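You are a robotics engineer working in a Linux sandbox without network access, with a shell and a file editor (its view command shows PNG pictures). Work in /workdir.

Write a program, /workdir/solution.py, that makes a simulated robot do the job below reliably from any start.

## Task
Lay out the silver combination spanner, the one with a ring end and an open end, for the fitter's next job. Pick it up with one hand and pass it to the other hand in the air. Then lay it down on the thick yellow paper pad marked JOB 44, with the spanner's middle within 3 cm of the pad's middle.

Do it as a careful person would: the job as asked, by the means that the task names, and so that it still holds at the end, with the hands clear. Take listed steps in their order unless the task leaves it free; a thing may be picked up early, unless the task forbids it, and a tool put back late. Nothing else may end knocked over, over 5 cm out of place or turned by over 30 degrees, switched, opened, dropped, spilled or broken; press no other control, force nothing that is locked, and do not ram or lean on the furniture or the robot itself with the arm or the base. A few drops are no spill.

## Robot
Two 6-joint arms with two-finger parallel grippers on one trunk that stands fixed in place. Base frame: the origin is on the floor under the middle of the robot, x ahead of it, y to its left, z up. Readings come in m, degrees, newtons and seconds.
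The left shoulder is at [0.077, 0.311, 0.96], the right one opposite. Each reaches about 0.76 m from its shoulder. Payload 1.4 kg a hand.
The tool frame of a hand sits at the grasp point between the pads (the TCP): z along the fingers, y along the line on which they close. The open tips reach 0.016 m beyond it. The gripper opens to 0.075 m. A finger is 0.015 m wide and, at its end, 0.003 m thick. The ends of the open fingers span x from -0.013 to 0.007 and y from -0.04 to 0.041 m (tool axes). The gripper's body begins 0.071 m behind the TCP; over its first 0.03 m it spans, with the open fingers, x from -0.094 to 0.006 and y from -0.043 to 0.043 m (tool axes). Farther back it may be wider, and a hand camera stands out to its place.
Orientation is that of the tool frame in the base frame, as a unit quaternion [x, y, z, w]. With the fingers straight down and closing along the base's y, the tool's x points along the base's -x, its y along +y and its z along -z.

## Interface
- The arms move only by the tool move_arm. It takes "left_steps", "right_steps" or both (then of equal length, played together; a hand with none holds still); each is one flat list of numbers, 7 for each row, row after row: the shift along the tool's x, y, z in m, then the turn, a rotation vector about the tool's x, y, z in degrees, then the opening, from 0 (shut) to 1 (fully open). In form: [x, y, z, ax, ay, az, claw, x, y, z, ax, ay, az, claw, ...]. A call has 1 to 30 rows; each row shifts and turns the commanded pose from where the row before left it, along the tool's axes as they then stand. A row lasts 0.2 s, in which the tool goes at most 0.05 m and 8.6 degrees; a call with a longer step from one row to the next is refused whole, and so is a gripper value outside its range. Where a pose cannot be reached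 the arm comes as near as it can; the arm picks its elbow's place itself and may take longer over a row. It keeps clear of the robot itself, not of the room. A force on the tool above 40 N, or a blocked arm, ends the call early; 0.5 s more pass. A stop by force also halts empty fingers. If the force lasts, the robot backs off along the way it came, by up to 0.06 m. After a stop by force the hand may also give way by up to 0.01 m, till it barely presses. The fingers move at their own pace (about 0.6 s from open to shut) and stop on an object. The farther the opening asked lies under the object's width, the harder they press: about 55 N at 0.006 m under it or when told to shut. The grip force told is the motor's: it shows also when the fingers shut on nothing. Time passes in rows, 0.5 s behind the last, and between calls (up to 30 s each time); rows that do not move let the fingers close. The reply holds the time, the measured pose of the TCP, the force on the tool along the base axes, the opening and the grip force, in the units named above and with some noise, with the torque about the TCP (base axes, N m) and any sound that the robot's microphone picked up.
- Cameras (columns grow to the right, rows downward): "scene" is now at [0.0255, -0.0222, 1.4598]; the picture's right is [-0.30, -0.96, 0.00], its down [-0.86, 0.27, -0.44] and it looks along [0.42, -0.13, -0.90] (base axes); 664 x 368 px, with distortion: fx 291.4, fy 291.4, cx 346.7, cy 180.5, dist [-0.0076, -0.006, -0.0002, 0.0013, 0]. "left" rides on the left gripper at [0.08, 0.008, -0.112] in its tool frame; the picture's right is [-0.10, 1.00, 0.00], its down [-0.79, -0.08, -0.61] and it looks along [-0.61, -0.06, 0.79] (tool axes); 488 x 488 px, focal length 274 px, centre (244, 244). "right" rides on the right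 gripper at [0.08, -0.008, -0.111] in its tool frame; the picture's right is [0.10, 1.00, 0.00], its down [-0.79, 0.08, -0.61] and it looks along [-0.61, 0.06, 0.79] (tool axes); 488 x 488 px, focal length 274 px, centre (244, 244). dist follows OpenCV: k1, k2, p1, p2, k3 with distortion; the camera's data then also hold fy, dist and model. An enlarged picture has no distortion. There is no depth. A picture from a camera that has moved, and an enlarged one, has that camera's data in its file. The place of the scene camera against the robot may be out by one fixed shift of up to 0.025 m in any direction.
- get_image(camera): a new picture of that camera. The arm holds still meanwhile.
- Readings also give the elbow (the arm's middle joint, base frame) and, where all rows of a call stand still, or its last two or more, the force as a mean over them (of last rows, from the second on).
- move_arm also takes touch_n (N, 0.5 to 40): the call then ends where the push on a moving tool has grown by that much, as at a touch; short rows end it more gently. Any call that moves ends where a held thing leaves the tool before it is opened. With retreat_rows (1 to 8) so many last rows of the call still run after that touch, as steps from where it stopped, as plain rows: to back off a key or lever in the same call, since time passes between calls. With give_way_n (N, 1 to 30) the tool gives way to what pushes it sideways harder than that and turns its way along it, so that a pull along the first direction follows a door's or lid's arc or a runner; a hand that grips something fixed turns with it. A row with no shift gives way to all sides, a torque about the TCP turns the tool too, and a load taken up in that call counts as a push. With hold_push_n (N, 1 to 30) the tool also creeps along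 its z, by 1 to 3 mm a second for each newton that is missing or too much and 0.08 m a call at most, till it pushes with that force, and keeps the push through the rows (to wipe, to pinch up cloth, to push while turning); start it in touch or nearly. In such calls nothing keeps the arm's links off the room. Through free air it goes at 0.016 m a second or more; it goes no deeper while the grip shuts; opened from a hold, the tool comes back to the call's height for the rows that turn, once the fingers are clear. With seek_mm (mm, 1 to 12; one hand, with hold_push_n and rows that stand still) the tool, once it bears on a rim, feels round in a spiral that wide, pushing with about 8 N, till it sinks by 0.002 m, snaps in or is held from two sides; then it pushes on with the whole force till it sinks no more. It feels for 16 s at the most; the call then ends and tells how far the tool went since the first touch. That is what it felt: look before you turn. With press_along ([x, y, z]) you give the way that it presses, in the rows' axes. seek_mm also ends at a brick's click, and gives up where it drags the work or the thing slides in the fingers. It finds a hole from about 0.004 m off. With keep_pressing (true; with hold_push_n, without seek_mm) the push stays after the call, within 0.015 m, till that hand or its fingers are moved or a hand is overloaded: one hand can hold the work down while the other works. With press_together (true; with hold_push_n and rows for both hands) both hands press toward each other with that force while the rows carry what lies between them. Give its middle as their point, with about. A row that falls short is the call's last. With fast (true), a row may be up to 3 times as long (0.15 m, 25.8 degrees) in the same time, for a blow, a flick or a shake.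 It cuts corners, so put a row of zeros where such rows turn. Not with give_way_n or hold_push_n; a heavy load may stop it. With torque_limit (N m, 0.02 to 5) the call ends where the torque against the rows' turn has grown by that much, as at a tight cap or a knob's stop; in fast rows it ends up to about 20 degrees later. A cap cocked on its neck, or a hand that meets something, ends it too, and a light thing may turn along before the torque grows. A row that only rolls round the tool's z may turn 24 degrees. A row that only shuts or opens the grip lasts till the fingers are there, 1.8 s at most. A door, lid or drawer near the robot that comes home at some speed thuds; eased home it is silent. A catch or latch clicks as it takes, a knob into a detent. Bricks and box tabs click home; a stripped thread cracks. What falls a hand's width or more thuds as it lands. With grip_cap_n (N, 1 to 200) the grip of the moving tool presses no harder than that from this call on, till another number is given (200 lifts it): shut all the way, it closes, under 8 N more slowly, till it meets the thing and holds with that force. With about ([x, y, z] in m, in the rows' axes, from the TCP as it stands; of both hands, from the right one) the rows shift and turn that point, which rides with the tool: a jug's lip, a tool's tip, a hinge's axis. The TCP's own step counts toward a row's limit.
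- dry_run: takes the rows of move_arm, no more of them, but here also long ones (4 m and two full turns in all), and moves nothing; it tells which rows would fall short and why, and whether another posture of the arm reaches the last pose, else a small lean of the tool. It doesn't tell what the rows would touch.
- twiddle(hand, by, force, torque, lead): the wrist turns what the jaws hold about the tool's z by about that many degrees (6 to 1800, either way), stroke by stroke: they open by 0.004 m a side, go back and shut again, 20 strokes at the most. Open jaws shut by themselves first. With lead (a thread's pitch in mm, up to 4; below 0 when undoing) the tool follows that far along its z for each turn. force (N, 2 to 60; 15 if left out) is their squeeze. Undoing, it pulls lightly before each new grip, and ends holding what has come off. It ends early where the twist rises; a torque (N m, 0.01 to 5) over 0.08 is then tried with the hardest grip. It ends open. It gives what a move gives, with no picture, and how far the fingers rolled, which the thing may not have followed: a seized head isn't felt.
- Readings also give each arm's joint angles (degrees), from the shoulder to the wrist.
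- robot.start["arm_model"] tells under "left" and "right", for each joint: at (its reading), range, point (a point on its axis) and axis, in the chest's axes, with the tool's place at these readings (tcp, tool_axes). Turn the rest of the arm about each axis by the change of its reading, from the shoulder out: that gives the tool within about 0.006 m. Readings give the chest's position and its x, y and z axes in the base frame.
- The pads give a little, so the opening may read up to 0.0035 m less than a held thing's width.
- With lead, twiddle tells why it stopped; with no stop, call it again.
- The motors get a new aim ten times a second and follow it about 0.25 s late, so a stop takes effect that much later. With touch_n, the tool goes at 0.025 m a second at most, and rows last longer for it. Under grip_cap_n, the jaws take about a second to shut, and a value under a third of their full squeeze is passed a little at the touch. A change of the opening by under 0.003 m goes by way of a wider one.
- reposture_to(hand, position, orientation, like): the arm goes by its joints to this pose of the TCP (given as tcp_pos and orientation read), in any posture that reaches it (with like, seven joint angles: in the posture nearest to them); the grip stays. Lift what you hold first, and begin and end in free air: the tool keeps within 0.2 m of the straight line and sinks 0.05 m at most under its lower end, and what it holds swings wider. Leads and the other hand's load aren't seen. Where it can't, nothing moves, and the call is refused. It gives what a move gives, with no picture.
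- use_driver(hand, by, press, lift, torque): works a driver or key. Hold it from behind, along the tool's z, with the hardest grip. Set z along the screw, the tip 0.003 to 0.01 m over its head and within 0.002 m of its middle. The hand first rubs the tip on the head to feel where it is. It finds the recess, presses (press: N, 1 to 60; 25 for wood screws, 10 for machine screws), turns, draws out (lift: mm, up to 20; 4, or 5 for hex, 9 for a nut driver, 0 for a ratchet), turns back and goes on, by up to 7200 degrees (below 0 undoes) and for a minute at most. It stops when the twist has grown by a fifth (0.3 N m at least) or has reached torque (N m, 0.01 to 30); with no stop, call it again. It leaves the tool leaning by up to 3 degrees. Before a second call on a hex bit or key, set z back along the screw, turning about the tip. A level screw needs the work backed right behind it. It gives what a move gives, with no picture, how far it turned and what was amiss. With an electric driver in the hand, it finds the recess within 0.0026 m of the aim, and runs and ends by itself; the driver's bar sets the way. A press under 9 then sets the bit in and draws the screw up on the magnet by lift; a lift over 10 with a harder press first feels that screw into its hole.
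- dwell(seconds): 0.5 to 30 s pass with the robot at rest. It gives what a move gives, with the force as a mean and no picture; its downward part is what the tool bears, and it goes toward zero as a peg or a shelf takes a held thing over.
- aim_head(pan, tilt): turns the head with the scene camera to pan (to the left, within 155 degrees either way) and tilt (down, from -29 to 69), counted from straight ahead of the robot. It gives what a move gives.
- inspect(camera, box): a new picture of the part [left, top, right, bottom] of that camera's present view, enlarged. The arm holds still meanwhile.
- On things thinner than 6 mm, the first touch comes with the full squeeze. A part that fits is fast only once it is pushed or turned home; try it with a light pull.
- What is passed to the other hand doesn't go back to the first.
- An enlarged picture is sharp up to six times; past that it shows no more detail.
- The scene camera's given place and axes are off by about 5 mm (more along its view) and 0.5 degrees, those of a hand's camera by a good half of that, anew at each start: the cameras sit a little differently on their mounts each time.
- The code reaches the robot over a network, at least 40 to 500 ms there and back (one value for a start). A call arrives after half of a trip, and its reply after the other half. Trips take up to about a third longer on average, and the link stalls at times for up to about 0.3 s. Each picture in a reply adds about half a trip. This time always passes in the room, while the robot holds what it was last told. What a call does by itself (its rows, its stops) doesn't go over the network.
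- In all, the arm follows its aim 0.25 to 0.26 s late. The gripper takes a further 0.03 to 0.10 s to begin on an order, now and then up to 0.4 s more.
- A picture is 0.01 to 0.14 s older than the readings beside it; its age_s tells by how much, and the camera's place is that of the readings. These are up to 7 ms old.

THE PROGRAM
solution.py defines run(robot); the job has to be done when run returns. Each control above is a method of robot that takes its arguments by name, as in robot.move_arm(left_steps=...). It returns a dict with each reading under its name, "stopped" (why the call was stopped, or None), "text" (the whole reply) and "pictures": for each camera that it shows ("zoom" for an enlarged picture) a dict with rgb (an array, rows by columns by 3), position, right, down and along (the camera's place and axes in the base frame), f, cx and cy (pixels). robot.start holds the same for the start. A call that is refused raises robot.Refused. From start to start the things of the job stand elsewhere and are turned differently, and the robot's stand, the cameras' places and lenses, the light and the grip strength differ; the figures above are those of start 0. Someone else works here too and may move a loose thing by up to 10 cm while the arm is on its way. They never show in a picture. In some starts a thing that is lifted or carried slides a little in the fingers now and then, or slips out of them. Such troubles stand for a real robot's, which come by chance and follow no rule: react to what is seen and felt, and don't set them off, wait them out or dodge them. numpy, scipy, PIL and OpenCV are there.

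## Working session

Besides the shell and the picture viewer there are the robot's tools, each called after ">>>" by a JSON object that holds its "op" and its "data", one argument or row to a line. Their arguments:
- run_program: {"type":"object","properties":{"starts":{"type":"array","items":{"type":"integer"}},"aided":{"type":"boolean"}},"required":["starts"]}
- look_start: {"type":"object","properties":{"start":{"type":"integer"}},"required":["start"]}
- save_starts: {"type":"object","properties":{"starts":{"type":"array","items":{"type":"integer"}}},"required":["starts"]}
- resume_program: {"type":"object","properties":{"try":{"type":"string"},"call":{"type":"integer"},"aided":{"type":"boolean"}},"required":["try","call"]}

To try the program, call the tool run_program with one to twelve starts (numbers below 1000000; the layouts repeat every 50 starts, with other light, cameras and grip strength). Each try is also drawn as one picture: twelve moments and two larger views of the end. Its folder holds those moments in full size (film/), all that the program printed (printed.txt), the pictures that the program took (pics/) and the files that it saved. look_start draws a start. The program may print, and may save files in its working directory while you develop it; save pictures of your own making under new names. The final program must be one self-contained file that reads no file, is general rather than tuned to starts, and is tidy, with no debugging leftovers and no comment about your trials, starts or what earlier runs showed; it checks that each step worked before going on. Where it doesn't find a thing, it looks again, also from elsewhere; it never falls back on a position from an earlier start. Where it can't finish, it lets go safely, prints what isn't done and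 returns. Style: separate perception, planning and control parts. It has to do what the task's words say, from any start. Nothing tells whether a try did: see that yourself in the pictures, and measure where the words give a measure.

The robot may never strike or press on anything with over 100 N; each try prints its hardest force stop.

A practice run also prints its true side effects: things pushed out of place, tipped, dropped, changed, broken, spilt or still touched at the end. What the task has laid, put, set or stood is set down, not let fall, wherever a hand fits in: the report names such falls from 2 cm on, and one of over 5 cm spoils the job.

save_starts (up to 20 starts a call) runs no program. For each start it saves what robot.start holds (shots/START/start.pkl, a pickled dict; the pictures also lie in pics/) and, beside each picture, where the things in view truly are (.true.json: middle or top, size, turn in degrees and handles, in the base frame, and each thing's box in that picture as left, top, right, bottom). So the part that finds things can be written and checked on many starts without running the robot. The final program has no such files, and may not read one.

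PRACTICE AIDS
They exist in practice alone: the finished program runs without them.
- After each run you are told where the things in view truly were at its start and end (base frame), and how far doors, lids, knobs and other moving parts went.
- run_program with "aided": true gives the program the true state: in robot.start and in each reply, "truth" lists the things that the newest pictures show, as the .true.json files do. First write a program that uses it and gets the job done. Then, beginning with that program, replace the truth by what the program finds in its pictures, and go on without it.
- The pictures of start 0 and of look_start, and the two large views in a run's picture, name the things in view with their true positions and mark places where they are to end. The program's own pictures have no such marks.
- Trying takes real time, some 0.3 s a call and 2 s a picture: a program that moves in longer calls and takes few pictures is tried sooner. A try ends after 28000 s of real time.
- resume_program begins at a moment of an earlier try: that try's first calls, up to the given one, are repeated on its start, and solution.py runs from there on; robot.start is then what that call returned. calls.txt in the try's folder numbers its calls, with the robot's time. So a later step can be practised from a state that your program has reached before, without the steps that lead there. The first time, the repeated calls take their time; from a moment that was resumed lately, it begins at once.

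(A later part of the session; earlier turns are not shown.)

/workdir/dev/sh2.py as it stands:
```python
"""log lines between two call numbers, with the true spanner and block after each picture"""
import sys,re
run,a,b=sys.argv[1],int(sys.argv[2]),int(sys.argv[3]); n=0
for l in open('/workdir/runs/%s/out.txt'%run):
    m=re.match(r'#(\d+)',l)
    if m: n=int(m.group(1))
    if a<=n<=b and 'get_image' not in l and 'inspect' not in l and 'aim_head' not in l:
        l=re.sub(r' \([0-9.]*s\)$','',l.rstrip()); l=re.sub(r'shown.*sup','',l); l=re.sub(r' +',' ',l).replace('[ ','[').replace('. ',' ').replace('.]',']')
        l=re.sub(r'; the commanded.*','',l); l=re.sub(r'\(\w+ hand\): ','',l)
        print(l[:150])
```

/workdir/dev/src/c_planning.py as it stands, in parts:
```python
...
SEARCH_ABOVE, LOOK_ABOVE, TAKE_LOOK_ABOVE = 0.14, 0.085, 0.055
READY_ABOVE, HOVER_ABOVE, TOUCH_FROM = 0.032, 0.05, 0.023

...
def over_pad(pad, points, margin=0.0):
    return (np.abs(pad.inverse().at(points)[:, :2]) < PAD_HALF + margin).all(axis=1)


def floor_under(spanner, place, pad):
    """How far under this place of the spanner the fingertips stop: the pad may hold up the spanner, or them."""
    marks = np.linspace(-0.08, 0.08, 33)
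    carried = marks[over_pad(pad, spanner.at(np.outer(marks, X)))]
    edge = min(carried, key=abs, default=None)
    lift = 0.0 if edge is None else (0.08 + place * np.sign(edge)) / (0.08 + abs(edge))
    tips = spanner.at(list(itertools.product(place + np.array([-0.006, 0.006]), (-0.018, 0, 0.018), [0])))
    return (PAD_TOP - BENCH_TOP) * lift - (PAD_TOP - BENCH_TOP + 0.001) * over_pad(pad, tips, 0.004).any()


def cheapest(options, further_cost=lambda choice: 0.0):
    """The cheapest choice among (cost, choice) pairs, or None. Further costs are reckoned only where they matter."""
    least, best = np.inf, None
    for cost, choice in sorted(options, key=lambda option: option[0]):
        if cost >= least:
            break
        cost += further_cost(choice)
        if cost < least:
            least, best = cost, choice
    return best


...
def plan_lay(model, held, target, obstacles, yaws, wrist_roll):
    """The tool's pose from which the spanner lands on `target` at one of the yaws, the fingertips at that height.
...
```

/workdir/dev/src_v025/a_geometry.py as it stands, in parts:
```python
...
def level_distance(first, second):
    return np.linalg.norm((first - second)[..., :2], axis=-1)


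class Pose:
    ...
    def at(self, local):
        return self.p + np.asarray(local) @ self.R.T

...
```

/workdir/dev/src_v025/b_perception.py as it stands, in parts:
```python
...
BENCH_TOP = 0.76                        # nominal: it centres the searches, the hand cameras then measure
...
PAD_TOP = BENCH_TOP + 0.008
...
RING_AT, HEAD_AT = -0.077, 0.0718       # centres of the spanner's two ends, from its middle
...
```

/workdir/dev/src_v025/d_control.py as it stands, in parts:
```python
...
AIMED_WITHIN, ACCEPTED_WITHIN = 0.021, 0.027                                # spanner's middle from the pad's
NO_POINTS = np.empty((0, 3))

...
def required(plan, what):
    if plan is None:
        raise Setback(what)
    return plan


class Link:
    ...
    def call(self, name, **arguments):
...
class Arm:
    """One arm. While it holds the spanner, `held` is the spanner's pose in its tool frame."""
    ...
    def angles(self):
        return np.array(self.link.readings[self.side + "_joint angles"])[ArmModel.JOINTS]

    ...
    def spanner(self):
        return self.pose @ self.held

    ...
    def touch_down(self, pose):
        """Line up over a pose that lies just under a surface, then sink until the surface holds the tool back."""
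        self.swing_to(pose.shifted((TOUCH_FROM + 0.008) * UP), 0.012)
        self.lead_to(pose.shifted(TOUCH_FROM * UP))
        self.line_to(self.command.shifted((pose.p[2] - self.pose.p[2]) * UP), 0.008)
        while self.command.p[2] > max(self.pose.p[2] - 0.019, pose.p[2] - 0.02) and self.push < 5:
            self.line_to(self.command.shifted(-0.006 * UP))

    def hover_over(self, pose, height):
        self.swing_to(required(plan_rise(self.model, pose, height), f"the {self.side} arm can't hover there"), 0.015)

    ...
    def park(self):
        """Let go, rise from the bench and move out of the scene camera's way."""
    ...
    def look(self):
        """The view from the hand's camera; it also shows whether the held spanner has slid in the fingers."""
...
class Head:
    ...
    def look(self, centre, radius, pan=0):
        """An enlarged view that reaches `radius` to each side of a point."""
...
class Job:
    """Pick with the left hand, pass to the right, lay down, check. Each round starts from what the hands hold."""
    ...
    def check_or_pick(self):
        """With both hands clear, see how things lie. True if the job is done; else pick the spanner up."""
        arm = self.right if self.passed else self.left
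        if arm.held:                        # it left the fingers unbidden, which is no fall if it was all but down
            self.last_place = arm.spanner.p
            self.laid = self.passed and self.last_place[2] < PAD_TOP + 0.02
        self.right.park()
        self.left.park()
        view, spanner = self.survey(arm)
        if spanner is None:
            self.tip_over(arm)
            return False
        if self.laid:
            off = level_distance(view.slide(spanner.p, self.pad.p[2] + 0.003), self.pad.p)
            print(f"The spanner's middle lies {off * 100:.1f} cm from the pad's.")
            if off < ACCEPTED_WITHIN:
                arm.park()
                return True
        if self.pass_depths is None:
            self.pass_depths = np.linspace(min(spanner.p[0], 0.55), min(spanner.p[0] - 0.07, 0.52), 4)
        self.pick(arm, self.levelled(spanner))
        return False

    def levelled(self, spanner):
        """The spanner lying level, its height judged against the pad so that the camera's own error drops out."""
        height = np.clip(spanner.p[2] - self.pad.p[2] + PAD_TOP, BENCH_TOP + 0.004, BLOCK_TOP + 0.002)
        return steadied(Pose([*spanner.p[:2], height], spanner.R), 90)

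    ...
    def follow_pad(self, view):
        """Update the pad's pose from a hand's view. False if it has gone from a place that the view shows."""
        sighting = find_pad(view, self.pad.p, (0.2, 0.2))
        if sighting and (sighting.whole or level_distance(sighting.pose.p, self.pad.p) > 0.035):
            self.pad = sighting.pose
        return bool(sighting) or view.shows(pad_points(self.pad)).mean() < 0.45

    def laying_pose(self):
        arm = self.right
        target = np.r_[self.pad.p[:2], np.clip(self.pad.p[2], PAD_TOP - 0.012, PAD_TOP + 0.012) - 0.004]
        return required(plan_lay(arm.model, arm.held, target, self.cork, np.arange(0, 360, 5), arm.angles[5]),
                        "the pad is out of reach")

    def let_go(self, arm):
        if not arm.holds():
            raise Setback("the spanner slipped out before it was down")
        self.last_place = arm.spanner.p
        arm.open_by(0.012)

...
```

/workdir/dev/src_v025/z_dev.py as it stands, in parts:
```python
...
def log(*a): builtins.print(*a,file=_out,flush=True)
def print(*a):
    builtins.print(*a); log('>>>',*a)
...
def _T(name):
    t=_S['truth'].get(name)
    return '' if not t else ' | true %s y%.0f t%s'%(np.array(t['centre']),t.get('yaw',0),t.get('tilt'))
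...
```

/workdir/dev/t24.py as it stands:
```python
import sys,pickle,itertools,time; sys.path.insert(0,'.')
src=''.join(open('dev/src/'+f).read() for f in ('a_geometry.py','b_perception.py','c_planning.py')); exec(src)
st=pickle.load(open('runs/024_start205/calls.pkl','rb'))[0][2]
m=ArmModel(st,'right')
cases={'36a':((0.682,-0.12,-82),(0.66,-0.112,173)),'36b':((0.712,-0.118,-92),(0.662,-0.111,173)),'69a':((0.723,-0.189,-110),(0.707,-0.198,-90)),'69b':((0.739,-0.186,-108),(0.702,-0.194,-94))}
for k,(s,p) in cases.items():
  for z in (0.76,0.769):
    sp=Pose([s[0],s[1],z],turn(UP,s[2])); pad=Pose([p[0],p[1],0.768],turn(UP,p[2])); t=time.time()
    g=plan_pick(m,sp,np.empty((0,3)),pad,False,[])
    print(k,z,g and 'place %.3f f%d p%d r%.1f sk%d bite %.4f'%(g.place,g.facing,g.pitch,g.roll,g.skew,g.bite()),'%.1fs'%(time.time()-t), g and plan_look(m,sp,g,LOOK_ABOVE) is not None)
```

```bash
cd /workdir; python3 dev/sh2.py 026_start36 0 22 | cut -c1-160; echo; python3 dev/sh2.py 027_start36 6 22 | cut -c1-160; echo;  python3 dev/sh2.py 028_start69 0 32 | cut -c1-160
```

```text
 find_pad [0.673 -0.112 0.771] y172.7 t-0.6 up1.00 whole1 f0.88 l1.00 r1.00 t0.83 | true [0.664 -0.112 0.764] y173 t0
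 find_spanner [0.649 -0.106 0.783] y-96.4 t-3.1 up1.00 whole1 h0.68 r0.70 s0.81 | true [0.648 -0.106 0.77 ] y-99 t2
 find_cork 461 [0.586 0.096 0.79 ]
 plan_pick place 0.072 f-1 p26 r10.0 sk0 rest1
#5 t205.6 right rows18 [0.615 -0.127 0.88 ] w0.0745 F [-7 -1 1] [7 59 0 48 55 68 104]
 find_spanner [0.643 -0.104 0.764] y-95.9 t-3.4 up1.00 whole1 h0.83 r0.86 s1.00 | true [0.648 -0.106 0.77 ] y-99 t2
 find_cork 0 | true [0.575 0.096 0.775] y-93 t0
 find_pad [0.66 -0.107 0.76 ] y175.1 t1.2 up1.00 whole1 f0.90 l1.00 r1.00 t0.87 | true [0.664 -0.112 0.764] y173 t0
 plan_pick place 0.072 f-1 p20 r10.0 sk0 rest1
#7 t211.2 right rows8 [0.625 -0.17 0.808] w0.0506 F [-1 -0 3] [4 68 0 45 53 71 100]
 track_spanner [0.645 -0.104 0.764] y-96.8 t-0.0 up1.00 | true [0.648 -0.106 0.77 ] y-99 t2
#9 t213.3 right rows2 [0.627 -0.171 0.803] w0.0506 F [-5 0 1] [4 70 0 43 54 72 100]
#10 t214.6 right rows3 [0.638 -0.174 0.795] w0.0506 F [1 1 1] [3 74 0 36 56 72 100]
#11 t216.3 right rows5 [0.639 -0.173 0.777] w0.0506 F [-4 0 4] [3 76 0 37 54 72 100]
#12 t217.3 right rows2 [0.638 -0.173 0.776] w0.0507 F [-5 0 5] [3 76 0 37 53 71 100]
 true before shut | true [0.648 -0.106 0.77 ] y-99 t2
#14 t220.3 right rows7 [0.642 -0.173 0.773] w0.0288 F [-2 -0 5] [3 75 0 39 50 71 101]
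 true after shut | true [0.65 -0.105 0.771] y-97 t2
#16 t223.2 right rows10 [0.617 -0.18 0.834] w0.0288 F [-3 1 -4] [3 66 0 43 60 72 101]
#17 t224.5 right rows3 [0.616 -0.181 0.85 ] w0.0288 F [7 1 -1] [3 63 0 44 60 72 101]
 plan_lay [0.657 -0.106 0.764] y-105.0 t0.0 up0.99 tcp [0.638 -0.172 0.773]
#18 t226.0 right rows4 [0.629 -0.174 0.824] w0.0288 F [-3 -0 0] [4 65 0 47 54 73 109]
 track_spanner [0.644 -0.103 0.814] y-103.1 t1.0 up0.99 | true [0.647 -0.109 0.819] y-105 t6
 find_pad [0.659 -0.104 0.761] y175.0 t1.8 up1.00 whole1 f1.00 l1.00 r1.00 t1.00 | true [0.664 -0.112 0.764] y173 t0
 plan_lay [0.656 -0.103 0.765] y-105.0 t0.0 up0.99 tcp [0.638 -0.175 0.774]
#20 t228.7 right rows3 [0.629 -0.175 0.807] w0.0288 F [0 -1 1] [4 65 0 52 49 73 111]
#21 t230.0 right rows3 [0.636 -0.175 0.794] w0.0288 F [-6 -0 -1] [4 68 0 49 49 73 112]
#22 t231.4 right rows4 [0.638 -0.175 0.777] w0.0288 F [2 0 1] [4 70 0 50 45 73 112]

 find_spanner [0.643 -0.104 0.764] y-96.1 t-2.9 up1.00 whole1 h0.84 r0.86 s1.00 | true [0.648 -0.106 0.77 ] y-99 t2
 find_cork 0 | true [0.575 0.096 0.775] y-93 t0
 find_pad [0.659 -0.107 0.759] y175.1 t1.0 up1.00 whole1 f0.90 l1.00 r1.00 t0.87 | true [0.664 -0.112 0.764] y173 t0
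 plan_pick place 0.072 f-1 p20 r10.0 sk0 rest1
#7 t280.6 right rows8 [0.625 -0.168 0.807] w0.0499 F [-1 -0 2] [4 68 0 45 54 72 100]
 track_spanner [0.645 -0.104 0.764] y-96.8 t-0.0 up1.00 | true [0.648 -0.106 0.77 ] y-99 t2
#9 t282.5 right rows2 [0.631 -0.169 0.806] w0.0499 F [-0 -0 1] [4 71 0 40 56 72 100]
#10 t284.0 right rows4 [0.635 -0.174 0.792] w0.0499 F [-2 0 2] [3 74 0 37 56 72 101]
#11 t285.5 right rows4 [0.638 -0.174 0.776] w0.0499 F [-4 0 3] [3 75 0 37 54 72 101]
#12 t286.5 right rows2 [0.638 -0.174 0.776] w0.0499 F [-4 -0 6] [3 75 0 38 53 72 101]
 true before shut | true [0.648 -0.106 0.77 ] y-99 t2
#14 t289.4 right rows7 [0.641 -0.175 0.774] w0.0288 F [-5 -0 5] [3 76 0 38 52 71 101]
 true after shut | true [0.649 -0.106 0.77 ] y-99 t2
#16 t292.2 right rows10 [0.617 -0.18 0.837] w0.0288 F [14 0 -2] [3 66 0 42 61 72 101]
#17 t293.6 right rows3 [0.616 -0.181 0.844] w0.0288 F [4 0 -2] [3 66 0 40 64 72 101]
 plan_lay [0.656 -0.106 0.763] y-105.0 t-0.0 up0.99 tcp [0.637 -0.174 0.772]
#18 t295.1 right rows4 [0.632 -0.175 0.827] w0.0288 F [-1 -1 1] [4 65 0 46 54 73 109]
 track_spanner [0.649 -0.105 0.817] y-104.1 t0.5 up0.99 | true [0.652 -0.111 0.822] y-106 t5
 find_pad [0.659 -0.104 0.76 ] y175.0 t1.8 up1.00 whole1 f1.00 l1.00 r1.00 t1.00 | true [0.664 -0.112 0.764] y173 t0
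 plan_lay [0.656 -0.104 0.764] y-105.0 t0.0 up0.99 tcp [0.637 -0.174 0.773]
#20 t297.9 right rows3 [0.632 -0.175 0.809] w0.0288 F [-2 0 1] [4 66 0 48 51 73 110]
#21 t299.1 right rows3 [0.633 -0.174 0.791] w0.0288 F [-7 -1 -0] [4 69 0 47 51 73 111]
#22 t300.6 right rows4 [0.637 -0.172 0.778] w0.0288 F [-2 -0 1] [4 71 0 47 48 73 111]

 find_pad [0.722 -0.189 0.779] y-89.4 t0.9 up1.00 whole1 f1.00 l0.81 r0.68 t0.94 | true [0.707 -0.195 0.764] y-89 t0
 find_spanner [0.721 -0.178 0.787] y-104.5 t-2.5 up1.00 whole1 h0.75 r0.75 s0.86 | true [0.714 -0.185 0.77 ] y-106 t0
 find_cork 448 [0.652 0.11 0.79 ]
 plan_pick place -0.077 f-1 p20 r37.5 sk0 rest1
#5 t144.1 right rows20 [0.656 -0.174 0.862] w0.0750 F [-5 -1 1] [6 49 0 78 15 83 106]
 find_spanner [0.714 -0.183 0.767] y-104.1 t-0.7 up1.00 whole1 h0.71 r0.82 s0.96 | true [0.714 -0.185 0.77 ] y-106 t0
 find_cork 0 | true [0.63 0.1 0.775] y-90 t0
 find_pad [0.709 -0.193 0.764] y-87.3 t1.0 up1.00 whole1 f0.99 l0.80 r0.69 t0.97 | true [0.707 -0.195 0.764] y-89 t0
 plan_pick place -0.077 f-1 p14 r37.5 sk0 rest1
#7 t149.5 right rows9 [0.709 -0.1 0.803] w0.0410 F [-7 -2 2] [15 70 0 50 20 94 112]
 track_spanner [0.719 -0.183 0.767] y-103.4 t0.0 up1.00 | true [0.714 -0.185 0.77 ] y-106 t0
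#9 t151.4 right rows4 [0.731 -0.102 0.808] w0.0410 F [-7 -1 1] [14 80 0 29 31 93 111]
#10 t152.5 right rows2 [0.732 -0.102 0.802] w0.0410 F [-1 0 1] [14 81 0 28 31 93 111]
#11 t154.3 right rows6 [0.738 -0.101 0.786] w0.0410 F [-9 -1 5] [14 85 0 25 29 93 111]
 true before shut | true [0.714 -0.185 0.77 ] y-107 t0
#13 t157.1 right rows7 [0.737 -0.102 0.774] w0.0000 F [-5 -2 1] [14 86 0 26 27 93 111]
 true after shut | true [0.747 -0.202 0.77 ] y-102 t2
>>> Setback: the right fingers did not shut on the spanner.
#15 t158.5 right rows2 [0.742 -0.102 0.779] w0.0151 F [0 -0 1] [14 85 0 27 25 93 111]
#16 t161.1 right rows10 [0.716 -0.109 0.851] w0.0152 F [2 0 -2] [14 70 0 38 34 93 111]
#17 t162.3 right rows3 [0.714 -0.11 0.871] w0.0152 F [10 2 -0] [14 67 0 40 34 93 111]
#18 t167.4 right rows22 [0.272 -0.451 0.981] w0.0748 F [4 -1 2] [-30 5 0 99 76 90 -31]
 find_pad [0.72 -0.189 0.781] y-89.1 t0.5 up1.00 whole1 f1.00 l1.00 r0.77 t0.90 | true [0.707 -0.195 0.764] y-89 t0
 find_spanner [0.76 -0.195 0.784] y-105.7 t3.1 up0.99 whole1 h0.74 r0.77 s0.91 | true [0.747 -0.202 0.77 ] y-102 t2
 find_cork 448 [0.652 0.11 0.79 ]
 plan_pick place 0.072 f-1 p7 r35.0 sk0 rest1
#21 t187.5 right rows20 [0.701 -0.178 0.86 ] w0.0748 F [-2 -0 1] [7 60 0 56 27 90 108]
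 find_spanner [0.747 -0.201 0.769] y-100.1 t-0.0 up1.00 whole1 h0.73 r0.80 s0.89 | true [0.747 -0.202 0.77 ] y-102 t2
 find_cork 0 | true [0.63 0.1 0.775] y-90 t0
 find_pad [0.709 -0.195 0.764] y-87.6 t1.4 up1.00 whole1 f1.00 l1.00 r0.78 t0.91 | true [0.707 -0.195 0.764] y-89 t0
 plan_pick place 0.040 f-1 p0 r37.5 sk0 rest1
#23 t193.8 right rows7 [0.713 -0.231 0.802] w0.0352 F [-8 -1 2] [4 67 0 53 24 98 101]
 track_spanner [0.745 -0.201 0.769] y-99.9 t0.0 up1.00 | true [0.747 -0.202 0.77 ] y-102 t2
#25 t195.9 right rows3 [0.734 -0.233 0.811] w0.0352 F [-8 -0 0] [4 73 0 39 31 98 101]
#26 t197.3 right rows4 [0.733 -0.238 0.792] w0.0352 F [-9 -0 1] [4 76 0 38 30 98 101]
#27 t198.7 right rows4 [0.742 -0.237 0.791] w0.0349 F [-5 0 3] [4 76 0 38 27 98 101]
 true before shut | true [0.75 -0.201 0.77 ] y-95 t16
#29 t201.3 right rows7 [0.739 -0.238 0.78 ] w0.0003 F [2 0 1] [4 77 0 38 27 98 101]
 true after shut | true [0.763 -0.202 0.764] y-88 t1
>>> Setback: the right fingers did not shut on the spanner.
#31 t202.7 right rows2 [0.744 -0.239 0.785] w0.0151 F [-5 0 2] [4 77 0 38 26 99 101]
#32 t205.3 right rows10 [0.718 -0.241 0.854] w0.0152 F [3 0 -1] [4 66 0 43 36 99 101]
```

```bash
cd /workdir; python3 - <<'E'
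p='dev/src/c_planning.py'; s=open(p).read()
old=s[s.index("    tips = spanner.at(list(itertools.product(place"):s.index("def cheapest(")]
new='''    tips = spanner.at(list(itertools.product(place + np.array([-0.006, 0.006]), (-0.018, 0, 0.018), [0])))
    thickness = PAD_TOP - BENCH_TOP
    if over_pad(pad, tips, 0.004).any():
        return thickness * (lift - 1) - 0.001
    return lift * (thickness - {RING_AT: 0.0027, HEAD_AT: 0.0009}.get(place, 0.0))      # the ends hang lower


'''
s=s.replace(old,new)
s=s.replace("READY_ABOVE, HOVER_ABOVE, TOUCH_FROM = 0.032, 0.05, 0.023","READY_ABOVE, HOVER_ABOVE, TOUCH_FROM = 0.032, 0.045, 0.023")
open(p,'w').write(s)
p='dev/src/d_control.py'; s=open(p).read()
old=s[s.index("        if arm.held:                        # it left"):s.index("        self.right.park()\n        self.left.park()")]
new='''        if arm.held:
            self.note_slip(arm)
'''
s=s.replace(old,new)
old='''    def levelled(self, spanner):'''
new='''    def note_slip(self, arm):
        """The spanner has left the fingers. It counts as laid, if it then lies right, where it was all but down,
        or where it fell a short way so far out that a new grasp would more likely push it off than lift it."""
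        self.last_place = arm.spanner.p
        fall = self.last_place[2] - PAD_TOP
        far_out = level_distance(self.last_place, arm.model.base) > SURE_REACH
        self.laid = self.passed and fall < (0.05 if far_out else 0.02)
        print(f"The spanner left the {arm.side} fingers about {fall * 100:.0f} cm above the pad's level.")

    def levelled(self, spanner):'''
s=s.replace(old,new)
old='''NO_POINTS = np.empty((0, 3))'''
new='''SURE_REACH = 0.6                                                            # beyond it the fingers must lean far
NO_POINTS = np.empty((0, 3))'''
s=s.replace(old,new)
open(p,'w').write(s)
open('dev/src/x_far.py','w').write('''
_D={'n':0,'off':0}
_OFFS=[0.035,0.045,0.03]
_lp=Job.lay_on_pad
def _l(s):
    if _D['n']%2==0 and _D['n']//2<len(_OFFS):
        arm=s.right; off=_OFFS[_D['n']//2]
        arm.hover_over(s.laying_pose(),HOVER_ABOVE); s.follow_pad(arm.look())
        tgt=np.r_[s.pad.p[:2]+[off,0],PAD_TOP-0.004]
        tool=plan_lay(arm.model,arm.held,tgt,s.cork,np.arange(-110,-80,5),arm.angles[5]) or plan_lay(arm.model,arm.held,tgt,s.cork,np.arange(0,360,5),arm.angles[5])
        print('FAR LAY',off); _D['n']+=1
        arm.hover_over(required(tool,'far'),HOVER_ABOVE); arm.touch_down(tool); s.let_go(arm); s.laid=False
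        return
    _D['n']+=1; _lp(s)
    if _D['n']//2<len(_OFFS): s.laid=False
Job.lay_on_pad=_l
_sh=Arm.shut_on
def _s(s,w):
    s.link.call('get_image',camera=s.side); log('   true before shut',_T('spanner')); _sh(s,w); s.link.call('get_image',camera=s.side); log('   true after shut',_T('spanner'))
Arm.shut_on=_s
Job.PATIENCE=3
''')
E
python3 dev/t24.py; dev/build.sh x_far.py
```

```text
36a 0.76 place 0.050 f1 p0 r30.0 sk0 bite 0.0037 0.8s True
36a 0.769 place 0.050 f1 p0 r30.0 sk0 bite 0.0037 0.8s True
36b 0.76 place 0.050 f1 p0 r32.5 sk16 bite 0.0031 1.6s True
36b 0.769 place 0.050 f1 p0 r32.5 sk16 bite 0.0031 0.9s True
69a 0.76 place -0.077 f-1 p26 r37.5 sk0 bite 0.0009 1.1s True
69a 0.769 place -0.077 f-1 p26 r37.5 sk0 bite 0.0009 1.1s True
69b 0.76 place 0.072 f-1 p7 r30.0 sk0 bite -0.0118 2.1s True
69b 0.769 place 0.072 f-1 p14 r27.5 sk0 bite -0.0107 2.1s True
```

>>> {"op": "run_program", "data": {
  "starts": [10,18,25,28,30,3],
  "aided": true
}}

```text
start 10: the program ran to its end; ended at 160 s after 69 calls; force stops 0; side effects: none; picture: runs/029_start10/film.png
truly, at the start (base frame, m): spanner middle [0.63, 0.1, 0.792], turned -90.0 degrees; job card pad middle [0.683, -0.104, 0.764], turned -4.0 degrees; nut driver middle [0.6, 0.45, 0.775], turned -90.0 degrees; sponge middle [0.55, 0.72, 0.776]; sanding block middle [0.63, 0.1, 0.775], turned -90.0 degrees
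truly, at the end (base frame, m): spanner middle [0.686, -0.094, 0.77], turned -96.0 degrees; job card pad middle [0.683, -0.1, 0.764], turned -4.0 degrees; nut driver middle [0.6, 0.45, 0.775], turned -90.0 degrees; sponge middle [0.55, 0.72, 0.776]
truly, parts that move: gauge slider slides from 0 (shut) to 98 (open) mm: 0 at the start, 0 to 0 on the way, 0 at the end; other half of the number five blank turns from 0 (shut) to 90 (open) degrees: -0 at the start, -0 to -0 on the way, -0 at the end; parts scale tare button slides from 0 (shut) to 2 (open) mm: -0 at the start, -0 to -0 on the way, -0 at the end
FAR LAY 0.035
Setback: the right arm's move ended early: stopped in row 3 (right hand): the held thing left the tool; the commanded pose is now the measured one.
The spanner left the right fingers about 3 cm above the pad's level.
The spanner's middle lies 0.6 cm from the pad's.
Done: the spanner was passed from the left hand to the right and lies on the pad.

start 18: the program ran to its end; ended at 219 s after 88 calls; force stops 0; side effects: none; picture: runs/029_start18/film.png
truly, at the start (base frame, m): spanner middle [0.58, 0.05, 0.792], turned -90.0 degrees; job card pad middle [0.669, -0.084, 0.764], turned 161.0 degrees; sanding block middle [0.58, 0.05, 0.775], turned -90.0 degrees; nut driver middle [0.622, 0.33, 0.775], turned -90.0 degrees
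truly, at the end (base frame, m): spanner middle [0.726, -0.084, 0.769], turned -118.0 degrees; job card pad middle [0.653, -0.082, 0.764], turned 165.0 degrees; sponge middle [0.5, 0.67, 0.776]; nut driver middle [0.622, 0.33, 0.775], turned -90.0 degrees
truly, parts that move: gauge slider slides from 0 (shut) to 98 (open) mm: 0 at the start, 0 to 0 on the way, 0 at the end; other half of the number five blank turns from 0 (shut) to 90 (open) degrees: -0 at the start, -0 to -0 on the way, -0 at the end; other half of the number four blank turns from 0 (shut) to 90 (open) degrees: -0 at the start, -0 to -0 on the way, -0 at the end
FAR LAY 0.035
Setback: the right fingers did not shut on the spanner.
Setback: the right fingers did not shut on the spanner.
Setback: the right fingers did not shut on the spanner.
Not done: the spanner is not known to lie on the middle of the pad.

start 25: the program ran to its end; ended at 472 s after 183 calls; force stops 1, the hardest at 40 N; side effects: none; picture: runs/029_start25/film.png
truly, at the start (base frame, m): spanner middle [0.63, 0.1, 0.792], turned -90.0 degrees; job card pad middle [0.676, -0.187, 0.764], turned -172.0 degrees; sponge middle [0.55, 0.72, 0.776]; nut driver middle [0.665, 0.38, 0.775], turned -90.0 degrees; sanding block middle [0.63, 0.1, 0.775], turned -90.0 degrees
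truly, at the end (base frame, m): spanner middle [0.744, -0.191, 0.77], turned -109.0 degrees; job card pad middle [0.677, -0.177, 0.764], turned -170.0 degrees; sponge middle [0.55, 0.72, 0.776]
truly, parts that move: gauge slider slides from 0 (shut) to 98 (open) mm: 0 at the start, 0 to 0 on the way, 0 at the end; parts scale tare button slides from 0 (shut) to 2 (open) mm: -0 at the start, -0 to -0 on the way, -0 at the end; other half of the number five blank turns from 0 (shut) to 90 (open) degrees: -0 at the start, -0 to -0 on the way, -0 at the end; bend key slides from 0 (shut) to 5 (open) mm: -0 at the start, -0 to -0 on the way, -0 at the end; control switch turns from -45 (shut) to 45 (open) degrees: 45 at the start, 45 to 45 on the way, 45 at the end; other half of the number six blank turns from 0 (shut) to 90 (open) degrees: -0 at the start, -0 to -0 on the way, -0 at the end
FAR LAY 0.035
FAR LAY 0.045
Setback: the right fingers did not shut on the spanner.
Setback: the right arm's move ended early: stopped in row 1 (right hand): the force on the tool passed its limit at 40 N (the readings are from after the stop); the commanded pose is now the measured one.
Setback: the right fingers did not shut on the spanner.
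Setback: the right fingers stopped short of the spanner.
Setback: the right arm can't reach that far.
Setback: the right arm can't reach that far.
Setback: the right arm can't reach that far.
Not done: the spanner is not known to lie on the middle of the pad.

start 28: the program ran to its end; ended at 388 s after 154 calls; force stops 0; side effects: none; picture: runs/029_start28/film.png
truly, at the start (base frame, m): spanner middle [0.63, 0.15, 0.792], turned -90.0 degrees; job card pad middle [0.656, -0.051, 0.764], turned -23.0 degrees; sponge middle [0.55, 0.77, 0.776]; nut driver middle [0.69, 0.43, 0.775], turned -90.0 degrees
truly, at the end (base frame, m): spanner middle [0.771, -0.063, 0.764], turned -117.0 degrees; job card pad middle [0.657, -0.043, 0.764], turned -20.0 degrees
truly, parts that move: gauge slider slides from 0 (shut) to 98 (open) mm: 0 at the start, 0 to 0 on the way, 0 at the end; other half of the number four blank turns from 0 (shut) to 90 (open) degrees: -0 at the start, -0 to -0 on the way, -0 at the end; other half of the number five blank turns from 0 (shut) to 90 (open) degrees: -0 at the start, -0 to -0 on the way, -0 at the end; other half of the number six blank turns from 0 (shut) to 90 (open) degrees: -0 at the start, -0 to -0 on the way, -0 at the end
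FAR LAY 0.035
FAR LAY 0.045
Setback: the right fingers did not shut on the spanner.
Setback: the right fingers did not shut on the spanner.
Setback: the right fingers stopped short of the spanner.
Setback: the right hand can't reach the spanner.
Setback: the right hand can't reach the spanner.
Setback: the right hand can't reach the spanner.
Not done: the spanner is not known to lie on the middle of the pad.

start 30: the program ran to its end; ended at 389 s after 162 calls; force stops 0; side effects: none; picture: runs/029_start30/film.png
truly, at the start (base frame, m): spanner middle [0.58, 0.15, 0.792], turned -90.0 degrees; job card pad middle [0.654, -0.047, 0.764], turned -21.0 degrees; nut driver middle [0.508, 0.43, 0.775], turned -90.0 degrees; sponge middle [0.5, 0.77, 0.776]; sanding block middle [0.58, 0.15, 0.775], turned -90.0 degrees
truly, at the end (base frame, m): spanner middle [0.702, -0.072, 0.77], turned -110.0 degrees; job card pad middle [0.66, -0.04, 0.764], turned -19.0 degrees; nut driver middle [0.508, 0.43, 0.775], turned -90.0 degrees; sponge middle [0.5, 0.77, 0.776]
truly, parts that move: gauge slider slides from 0 (shut) to 98 (open) mm: 0 at the start, 0 to 0 on the way, 0 at the end; parts scale tare button slides from 0 (shut) to 2 (open) mm: -0 at the start, -0 to -0 on the way, -0 at the end; other half of the number five blank turns from 0 (shut) to 90 (open) degrees: -0 at the start, -0 to -0 on the way, -0 at the end; other half of the number four blank turns from 0 (shut) to 90 (open) degrees: -0 at the start, -0 to -0 on the way, -0 at the end; other half of the number six blank turns from 0 (shut) to 90 (open) degrees: -0 at the start, -0 to -0 on the way, -0 at the end
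Setback: the left arm's move ended early: stopped in row 5 (left hand): the held thing left the tool; the commanded pose is now the measured one.
The spanner left the left fingers about 6 cm above the pad's level.
Setback: the left arm's move ended early: stopped in row 5 (left hand): the held thing left the tool; the commanded pose is now the measured one.
The spanner left the left fingers about 6 cm above the pad's level.
FAR LAY 0.035
Setback: the right fingers did not shut on the spanner.
Setback: the right fingers did not shut on the spanner.
Setback: the right arm's move ended early: stopped in row 5 (right hand): the held thing left the tool; the commanded pose is now the measured one.
The spanner left the right fingers about 3 cm above the pad's level.
The spanner's middle lies 5.8 cm from the pad's.
Setback: the right arm's move ended early: stopped in row 8 (right hand): the held thing left the tool; the commanded pose is now the measured one.
The spanner left the right fingers about 5 cm above the pad's level.
Setback: the right fingers did not shut on the spanner.
Not done: the spanner is not known to lie on the middle of the pad.

start 3: the program ran to its end; ended at 265 s after 132 calls; force stops 0; side effects: none; picture: runs/029_start3/film.png
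truly, at the start (base frame, m): spanner middle [0.63, 0.1, 0.792], turned -90.0 degrees; job card pad middle [0.654, -0.258, 0.764], turned 13.0 degrees; sponge middle [0.55, 0.72, 0.776]; nut driver middle [0.6, 0.323, 0.775], turned -90.0 degrees; sanding block middle [0.63, 0.1, 0.775], turned -90.0 degrees
truly, at the end (base frame, m): spanner middle [0.711, -0.27, 0.77], turned -118.0 degrees; job card pad middle [0.662, -0.249, 0.764], turned 13.0 degrees; nut driver middle [0.6, 0.323, 0.775], turned -90.0 degrees; sponge middle [0.55, 0.72, 0.776]
truly, parts that move: gauge slider slides from 0 (shut) to 98 (open) mm: 0 at the start, 0 to 0 on the way, 0 at the end; bend key slides from 0 (shut) to 5 (open) mm: -0 at the start, -0 to -0 on the way, -0 at the end; control switch turns from -45 (shut) to 45 (open) degrees: 45 at the start, 45 to 45 on the way, 45 at the end; tool box lid turns from 0 (shut) to 105 (open) degrees: -0 at the start, -0 to -0 on the way, -0 at the end; belt run key slides from 0 (shut) to 5 (open) mm: -0 at the start, -0 to -0 on the way, -0 at the end; parts scale tare button slides from 0 (shut) to 2 (open) mm: -0 at the start, -0 to -0 on the way, -0 at the end; angle dial turns from -50 (shut) to 50 (open) degrees: -50 at the start, -50 to -50 on the way, -50 at the end; left tool box latch turns from 0 (shut) to 90 (open) degrees: 0 at the start, 0 to 0 on the way, 0 at the end
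FAR LAY 0.035
Setback: the right fingers did not shut on the spanner.
Setback: the right fingers did not shut on the spanner.
Setback: the right fingers did not shut on the spanner.
Not done: the spanner is not known to lie on the middle of the pad.
```

```bash
cd /workdir; cat > dev/sh3.py <<'E'
"""each grasp after the pass: the plan, the true spanner before and after shutting, the width"""
import sys,re
for run in sys.argv[1:]:
    print('==',run); plan=pad='';last='';on=False;mv=[]
    for l in open('/workdir/runs/%s/out.txt'%run):
        l=re.sub(r' +',' ',l.strip()).replace('[ ','[').replace(' ]',']')
        if 'FAR LAY' in l: on=True
        if l.startswith('plan_pick'): plan=l[10:].rsplit('(',1)[0]
        if l.startswith('find_pad') and 'true' in l: pad=l.split('true')[1].rsplit('t',1)[0]
        if re.match(r'#\d+ t',l): mv.append(l)
        if not on: continue
        if 'before shut' in l: last=l.split('true')[-1]
        if 'after shut' in l: print(' ',plan,'|',last,'->',l.split('true')[-1],'|',re.search(r'w[\d.]+',mv[-1]).group(0),'pad',pad,mv[-1].split()[0])
        if l.startswith('>>>'): print(l[:110])
E
python3 dev/sh3.py 029_start10 029_start18 029_start25 029_start28 029_start30 029_start3; grep -n "40 N" -B8 runs/029_start25/out.txt | cut -c1-170 | head -14
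```

```text
== 029_start10
>>> FAR LAY 0.035
  place 0.072 f-1 p26 r17.5 sk-8 rest1  |  [0.711 -0.106 0.77] y-100 t2 ->  [0.711 -0.106 0.77] y-100 t2 | w0.0284 pad  [0.683 -0.1 0.764] y-4  #56
>>> Setback: the right arm's move ended early: stopped in row 3 (right hand): the held thing left the tool; th
>>> The spanner left the right fingers about 3 cm above the pad's level.
>>> The spanner's middle lies 0.6 cm from the pad's.
>>> Done: the spanner was passed from the left hand to the right and lies on the pad.
== 029_start18
>>> FAR LAY 0.035
  place -0.050 f-1 p20 r37.5 sk0 rest1  |  [0.708 -0.08 0.77] y-109 t2 ->  [0.725 -0.081 0.77] y-106 t2 | w0.0000 pad  [0.667 -0.08 0.764] y161  #54
>>> Setback: the right fingers did not shut on the spanner.
  place 0.072 f-1 p26 r17.5 sk16 rest1  |  [0.724 -0.085 0.77] y-123 t2 ->  [0.713 -0.078 0.774] y-108 t73 | w0.0048 pad  [0.662 -0.08 0.764] y163  #69
>>> Setback: the right fingers did not shut on the spanner.
  place -0.040 f-1 p26 r35.0 sk0 rest1  |  [0.71 -0.076 0.773] y-115 t27 ->  [0.733 -0.082 0.77] y-117 t12 | w0.0000 pad  [0.662 -0.08 0.764] y163  #84
>>> Setback: the right fingers did not shut on the spanner.
>>> Not done: the spanner is not known to lie on the middle of the pad.
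== 029_start25
>>> FAR LAY 0.035
  place 0.072 f-1 p20 r12.5 sk-8 rest1  |  [0.712 -0.183 0.77] y-108 t2 ->  [0.719 -0.183 0.771] y-109 t1 | w0.0285 pad  [0.678 -0.182 0.764] y-172  #56
  place 0.072 f-1 p20 r10.0 sk0 rest1  |  [0.681 -0.176 0.77] y-107 t2 ->  [0.682 -0.176 0.77] y-108 t2 | w0.0288 pad  [0.678 -0.182 0.764] y-172  #82
>>> FAR LAY 0.045
  place 0.072 f-1 p20 r15.0 sk-8 rest1  |  [0.721 -0.174 0.77] y-107 t2 ->  [0.737 -0.175 0.793] y-111 t69 | w0.0047 pad  [0.678 -0.182 0.764] y-172  #109
>>> Setback: the right fingers did not shut on the spanner.
>>> Setback: the right arm's move ended early: stopped in row 1 (right hand): the force on the tool passed its
  place 0.072 f-1 p26 r17.5 sk8 rest1  |  [0.744 -0.184 0.77] y-122 t2 ->  [0.742 -0.184 0.77] y-93 t2 | w0.0001 pad  [0.678 -0.182 0.764] y-172  #138
>>> Setback: the right fingers did not shut on the spanner.
>>> Setback: the right fingers stopped short of the spanner.
>>> Setback: the right arm can't reach that far.
>>> Setback: the right arm can't reach that far.
>>> Setback: the right arm can't reach that far.
>>> Not done: the spanner is not known to lie on the middle of the pad.
== 029_start28
>>> FAR LAY 0.035
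  place 0.072 f-1 p26 r15.0 sk0 rest1  |  [0.688 -0.047 0.77] y-102 t2 ->  [0.689 -0.047 0.77] y-100 t2 | w0.0278 pad  [0.656 -0.047 0.764] y-23  #59
  place 0.072 f-1 p26 r7.5 sk0 rest1  |  [0.659 -0.041 0.77] y-101 t2 ->  [0.661 -0.041 0.77] y-100 t2 | w0.0292 pad  [0.656 -0.047 0.764] y-23  #88
>>> FAR LAY 0.045
  place -0.040 f-1 p26 r37.5 sk0 rest1  |  [0.712 -0.038 0.77] y-99 t0 ->  [0.715 -0.038 0.77] y-105 t0 | w0.0000 pad  [0.657 -0.045 0.764] y-21  #116
>>> Setback: the right fingers did not shut on the spanner.
  place 0.072 f-1 p20 r22.5 sk16 rest1  |  [0.722 -0.04 0.77] y-117 t0 ->  [0.76 -0.06 0.764] y-125 t1 | w0.0001 pad  [0.654 -0.045 0.764] y-21  #132
>>> Setback: the right fingers did not shut on the spanner.
>>> Setback: the right fingers stopped short of the spanner.
>>> Setback: the right hand can't reach the spanner.
>>> Setback: the right hand can't reach the spanner.
>>> Setback: the right hand can't reach the spanner.
>>> Not done: the spanner is not known to lie on the middle of the pad.
== 029_start30
>>> FAR LAY 0.035
  place -0.050 f-1 p20 r37.5 sk0 rest1  |  [0.699 -0.044 0.77] y-96 t2 ->  [0.707 -0.044 0.77] y-103 t2 | w0.0000 pad  [0.656 -0.043 0.764] y-21  #84
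>>> Setback: the right fingers did not shut on the spanner.
  place 0.072 f-1 p26 r20.0 sk8 rest1  |  [0.707 -0.046 0.77] y-109 t2 ->  [0.702 -0.046 0.774] y-103 t70 | w0.0049 pad  [0.657 -0.042 0.764] y-21  #102
>>> Setback: the right fingers did not shut on the spanner.
  place 0.072 f-1 p26 r17.5 sk0 rest1  |  [0.698 -0.049 0.77] y-100 t2 ->  [0.701 -0.048 0.771] y-103 t3 | w0.0285 pad  [0.657 -0.042 0.764] y-21  #120
>>> Setback: the right arm's move ended early: stopped in row 5 (right hand): the held thing left the tool; th
>>> The spanner left the right fingers about 3 cm above the pad's level.
>>> The spanner's middle lies 5.8 cm from the pad's.
  place 0.072 f-1 p26 r17.5 sk8 rest1  |  [0.711 -0.056 0.77] y-111 t2 ->  [0.715 -0.055 0.771] y-110 t2 | w0.0286 pad  [0.658 -0.042 0.764] y-20  #141
>>> Setback: the right arm's move ended early: stopped in row 8 (right hand): the held thing left the tool; th
>>> The spanner left the right fingers about 5 cm above the pad's level.
  place 0.040 f-1 p7 r27.5 sk8 rest1  |  [0.703 -0.069 0.77] y-107 t2 ->  [0.707 -0.069 0.774] y-102 t63 | w0.0037 pad  [0.659 -0.042 0.764] y-20  #158
>>> Setback: the right fingers did not shut on the spanner.
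>>> Not done: the spanner is not known to lie on the middle of the pad.
== 029_start3
>>> FAR LAY 0.035
  place 0.072 f-1 p26 r12.5 sk-16 rest1  |  [0.695 -0.258 0.773] y-106 t7 ->  [0.695 -0.262 0.772] y-95 t7 | w0.0000 pad  [0.653 -0.251 0.764] y13  #56
>>> Setback: the right fingers did not shut on the spanner.
  place 0.072 f-1 p26 r15.0 sk-8 rest1  |  [0.702 -0.259 0.77] y-114 t2 ->  [0.707 -0.26 0.77] y-106 t0 | w0.0294 pad  [0.653 -0.251 0.764] y13  #76
  place 0.072 f-1 p26 r10.0 sk-8 rest1  |  [0.676 -0.252 0.778] y-111 t12 ->  [0.679 -0.256 0.774] y-97 t7 | w0.0000 pad  [0.653 -0.25 0.764] y13  #109
>>> Setback: the right fingers did not shut on the spanner.
  place 0.010 f-1 p26 r17.5 sk0 rest0  |  [0.693 -0.26 0.77] y-121 t2 ->  [0.708 -0.267 0.77] y-119 t3 | w0.0000 pad  [0.652 -0.247 0.764] y13  #127
>>> Setback: the right fingers did not shut on the spanner.
>>> Not done: the spanner is not known to lie on the middle of the pad.
193-#118 t266.0 right rows8 [ 0.693 -0.235  0.793] w0.0503 F [-14.   1.   1.] [ -1.  73.   0.  42.  40.  78. 109.]  
194-#119 get_image {'camera': 'right'}
195-    track_spanner [ 0.742 -0.183  0.755] y-120.2 t0.0 up1.00 | true [ 0.738 -0.172  0.77 ] y-119 t2 (0.5s)
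196-#120 t268.2 right rows3 [ 0.705 -0.242  0.794] w0.0503 F [10.  0. -1.] [ -2.  78.   0.  30.  45.  78. 110.]  
197-#121 t269.4 right rows3 [ 0.704 -0.244  0.785] w0.0503 F [1. 0. 2.] [ -2.  80.   0.  29.  46.  78. 110.]  
198-#122 t271.1 right rows5 [ 0.706 -0.243  0.784] w0.0501 F [-7. -1.  8.] [ -2.  81.   0.  28.  45.  76. 110.]  
199-#123 get_image {'camera': 'right'}
200-   true before shut  | true [ 0.738 -0.172  0.77 ] y-119 t2
201:#124 t272.4 right rows7 [ 0.707 -0.243  0.788] w0.0449 F [ 3. -1.  0.] [ -2.  80.   0.  29.  45.  76. 110.] stopped in row 1 (right hand): the force on the tool passe
202:>>> Setback: the right arm's move ended early: stopped in row 1 (right hand): the force on the tool passed its limit at 40 N (the readings are from after the stop); t
```

```bash
cd /workdir; python3 dev/sh2.py 029_start30 6 62 | cut -c1-160 | grep -v "find_cork\|find_pad"
```

```text
 find_spanner [0.588 0.155 0.804] y-88.4 t-2.7 up1.00 whole1 h0.80 r0.92 s0.77 | true [0.58 0.15 0.792] y-90 t2
 plan_pick place -0.077 f1 p26 r2.5 sk0 rest0
#7 t24.2 left rows17 [0.578 0.18 0.895] w0.0751 F [-3 -0 0] [1 57 0 48 68 65 93]
 find_spanner [0.579 0.147 0.799] y-91.5 t-2.8 up1.00 whole1 h0.86 r0.76 s1.00 | true [0.58 0.15 0.792] y-90 t2
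 plan_pick place -0.077 f1 p26 r5.0 sk0 rest0
#9 t29.0 left rows6 [0.58 0.224 0.839] w0.0409 F [0 -1 1] [-4 64 0 47 66 64 84]
 track_spanner [0.577 0.149 0.799] y-91.7 t-0.0 up1.00 | true [0.58 0.15 0.792] y-90 t2
#11 t30.7 left rows3 [0.579 0.224 0.824] w0.0409 F [-0 -1 1] [-4 65 0 48 64 64 84]
#12 t32.1 left rows4 [0.578 0.227 0.8 ] w0.0409 F [-5 -1 2] [-4 68 0 48 62 64 83]
 true before shut | true [0.58 0.15 0.792] y-90 t2
#14 t35.0 left rows7 [0.579 0.228 0.797] w0.0182 F [-2 -0 1] [-4 68 0 49 61 64 83]
 true after shut | true [0.578 0.15 0.793] y-91 t5
#16 t37.7 left rows5 [0.575 0.227 0.83 ] w0.0000 F [-0 -0 1] [-4 66 0 45 68 64 83] stopped in row 5 the held thing left the tool
>>> Setback: the left arm's move ended early: stopped in row 5 the held thing left the tool
>>> The spanner left the left fingers about 6 cm above the pad's level.
#17 t38.9 left rows2 [0.575 0.227 0.83 ] w0.0152 F [-1 0 -0] [-4 66 0 45 68 64 83]
#18 t40.3 left rows4 [0.572 0.227 0.857] w0.0152 F [6 0 -1] [-4 66 0 40 75 64 83]
#19 t44.4 left rows17 [0.271 0.469 0.979] w0.0750 F [4 1 1] [-34 8 0 97 76 90 -33]
 find_spanner [0.581 0.156 0.804] y-89.9 t-2.6 up1.00 whole1 h0.78 r0.92 s0.76 | true [0.574 0.15 0.792] y-91 t2
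 plan_pick place -0.077 f1 p26 r2.5 sk0 rest0
#22 t64.8 left rows17 [0.569 0.181 0.895] w0.0750 F [-6 -1 -1] [1 56 0 50 68 65 91]
 find_spanner [0.572 0.146 0.8 ] y-92.8 t-5.0 up1.00 whole1 h0.86 r0.76 s1.00 | true [0.574 0.15 0.792] y-91 t2
 plan_pick place -0.077 f1 p26 r5.0 sk0 rest0
#24 t70.2 left rows6 [0.574 0.225 0.841] w0.0410 F [-5 -2 0] [-4 62 0 50 66 64 83]
 track_spanner [0.57 0.15 0.8 ] y-93.3 t-0.0 up1.00 | true [0.574 0.15 0.792] y-91 t2
#26 t72.1 left rows3 [0.574 0.225 0.826] w0.0410 F [-1 -0 1] [-4 64 0 50 64 64 82]
#27 t73.5 left rows4 [0.573 0.227 0.802] w0.0410 F [-5 -1 2] [-4 68 0 48 63 64 81]
 true before shut | true [0.574 0.15 0.792] y-91 t2
#29 t75.9 left rows7 [0.575 0.227 0.802] w0.0183 F [-0 -0 1] [-4 68 0 48 63 64 81]
 true after shut | true [0.573 0.15 0.793] y-92 t6
#31 t78.4 left rows5 [0.571 0.226 0.833] w0.0000 F [-0 -1 0] [-4 67 0 44 70 64 81] stopped in row 5 the held thing left the tool
>>> Setback: the left arm's move ended early: stopped in row 5 the held thing left the tool
>>> The spanner left the left fingers about 6 cm above the pad's level.
#32 t79.6 left rows2 [0.571 0.226 0.833] w0.0150 F [-1 -0 -0] [-4 67 0 44 70 64 81]
#33 t81.0 left rows4 [0.569 0.225 0.859] w0.0150 F [0 -0 -2] [-4 66 0 38 77 64 81]
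#34 t85.1 left rows17 [0.272 0.469 0.978] w0.0747 F [4 1 1] [-34 8 0 97 76 90 -33]
 find_spanner [0.574 0.156 0.803] y-90.8 t-2.7 up1.00 whole1 h0.75 r0.93 s0.76 | true [0.566 0.151 0.792] y-92 t1
 plan_pick place -0.077 f1 p26 r0.0 sk0 rest0
#37 t101.7 left rows17 [0.57 0.181 0.899] w0.0747 F [-11 -0 -0] [1 60 0 41 76 64 90]
 find_spanner [0.565 0.148 0.798] y-94.1 t-2.1 up1.00 whole1 h0.86 r0.72 s1.00 | true [0.566 0.151 0.792] y-92 t1
 plan_pick place -0.077 f1 p26 r2.5 sk0 rest0
#39 t106.2 left rows6 [0.57 0.225 0.84 ] w0.0420 F [-6 -1 0] [-4 67 0 41 73 64 81]
 track_spanner [0.563 0.15 0.798] y-94.1 t-0.0 up1.00 | true [0.566 0.151 0.792] y-92 t1
#41 t108.0 left rows3 [0.571 0.226 0.825] w0.0420 F [-2 -1 2] [-4 68 0 43 70 64 81]
#42 t109.4 left rows4 [0.57 0.227 0.802] w0.0420 F [0 -1 2] [-4 69 0 45 67 64 80]
 true before shut | true [0.566 0.151 0.792] y-92 t1
#44 t111.8 left rows7 [0.568 0.226 0.798] w0.0182 F [3 1 2] [-4 70 0 45 67 64 80]
 true after shut | true [0.565 0.15 0.793] y-93 t1
#46 t113.7 left rows5 [0.563 0.226 0.827] w0.0182 F [2 0 -3] [-4 68 0 42 74 64 80]
#47 t114.9 left rows3 [0.563 0.226 0.84 ] w0.0182 F [2 1 -2] [-4 68 0 40 76 64 80]
 plan_take place 0.010 f-1 p26 r0.0 sk0 rest0
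 plan_offer [0.528 -0.06 0.84 ] y-90.0 t-0.0 up1.00
#48 t118.8 left rows16 [0.524 0.018 0.828] w0.0182 F [7 -1 -3] [20 58 0 61 53 66 112]
#49 t123.0 right rows18 [0.459 -0.116 0.914] w0.0750 F [-2 -1 -1] [10 32 0 87 57 64 101]
#50 t124.9 right rows6 [0.526 -0.084 0.901] w0.0750 F [-7 -2 -1] [12 49 0 61 64 64 104]
 find_spanner [0.527 -0.052 0.822] y-90.1 t-3.2 up1.00 whole1 h0.72 r0.73 s0.99 | true [0.526 -0.055 0.818] y-89 t3
 plan_take place 0.015 f-1 p26 r0.0 sk0 rest0
#52 t128.0 right rows4 [0.528 -0.072 0.87 ] w0.0411 F [1 -1 2] [14 51 0 65 56 64 105]
#53 t129.3 right rows3 [0.529 -0.072 0.85 ] w0.0411 F [-0 -1 2] [14 52 0 67 53 64 105]
#54 t130.7 right rows4 [0.526 -0.072 0.83 ] w0.0411 F [-1 -1 1] [14 54 0 70 50 65 106]
 true before shut | true [0.526 -0.055 0.818] y-89 t3
#56 t133.3 right rows8 [0.525 -0.072 0.826] w0.0134 F [-3 -0 1] [14 54 0 70 50 65 106]
 true after shut | true [0.526 -0.055 0.818] y-89 t3
#58 t134.8 left rows2 [0.526 0.017 0.831] w0.0383 F [6 -1 -1] [20 58 0 61 52 66 112]
#59 t136.4 left rows5 [0.521 0.059 0.859] w0.0383 F [6 -2 -0] [16 51 0 68 54 65 108]
#60 t140.8 left rows19 [0.273 0.47 0.98 ] w0.0747 F [2 0 0] [-34 8 0 96 76 90 -33]
 plan_lay [0.651 -0.05 0.786] y-95.0 t-0.0 up0.96 tcp [0.648 -0.07 0.79 ]
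#61 t143.8 right rows10 [0.642 -0.07 0.836] w0.0134 F [11 3 -0] [13 72 0 35 51 70 108]
 track_spanner [0.645 -0.05 0.832] y-94.2 t0.4 up0.96 | true [0.643 -0.051 0.824] y-93 t12
 plan_lay [0.682 -0.043 0.778] y-100.0 t0.0 up0.91 tcp [0.677 -0.063 0.782]
>>> FAR LAY 0.035
```

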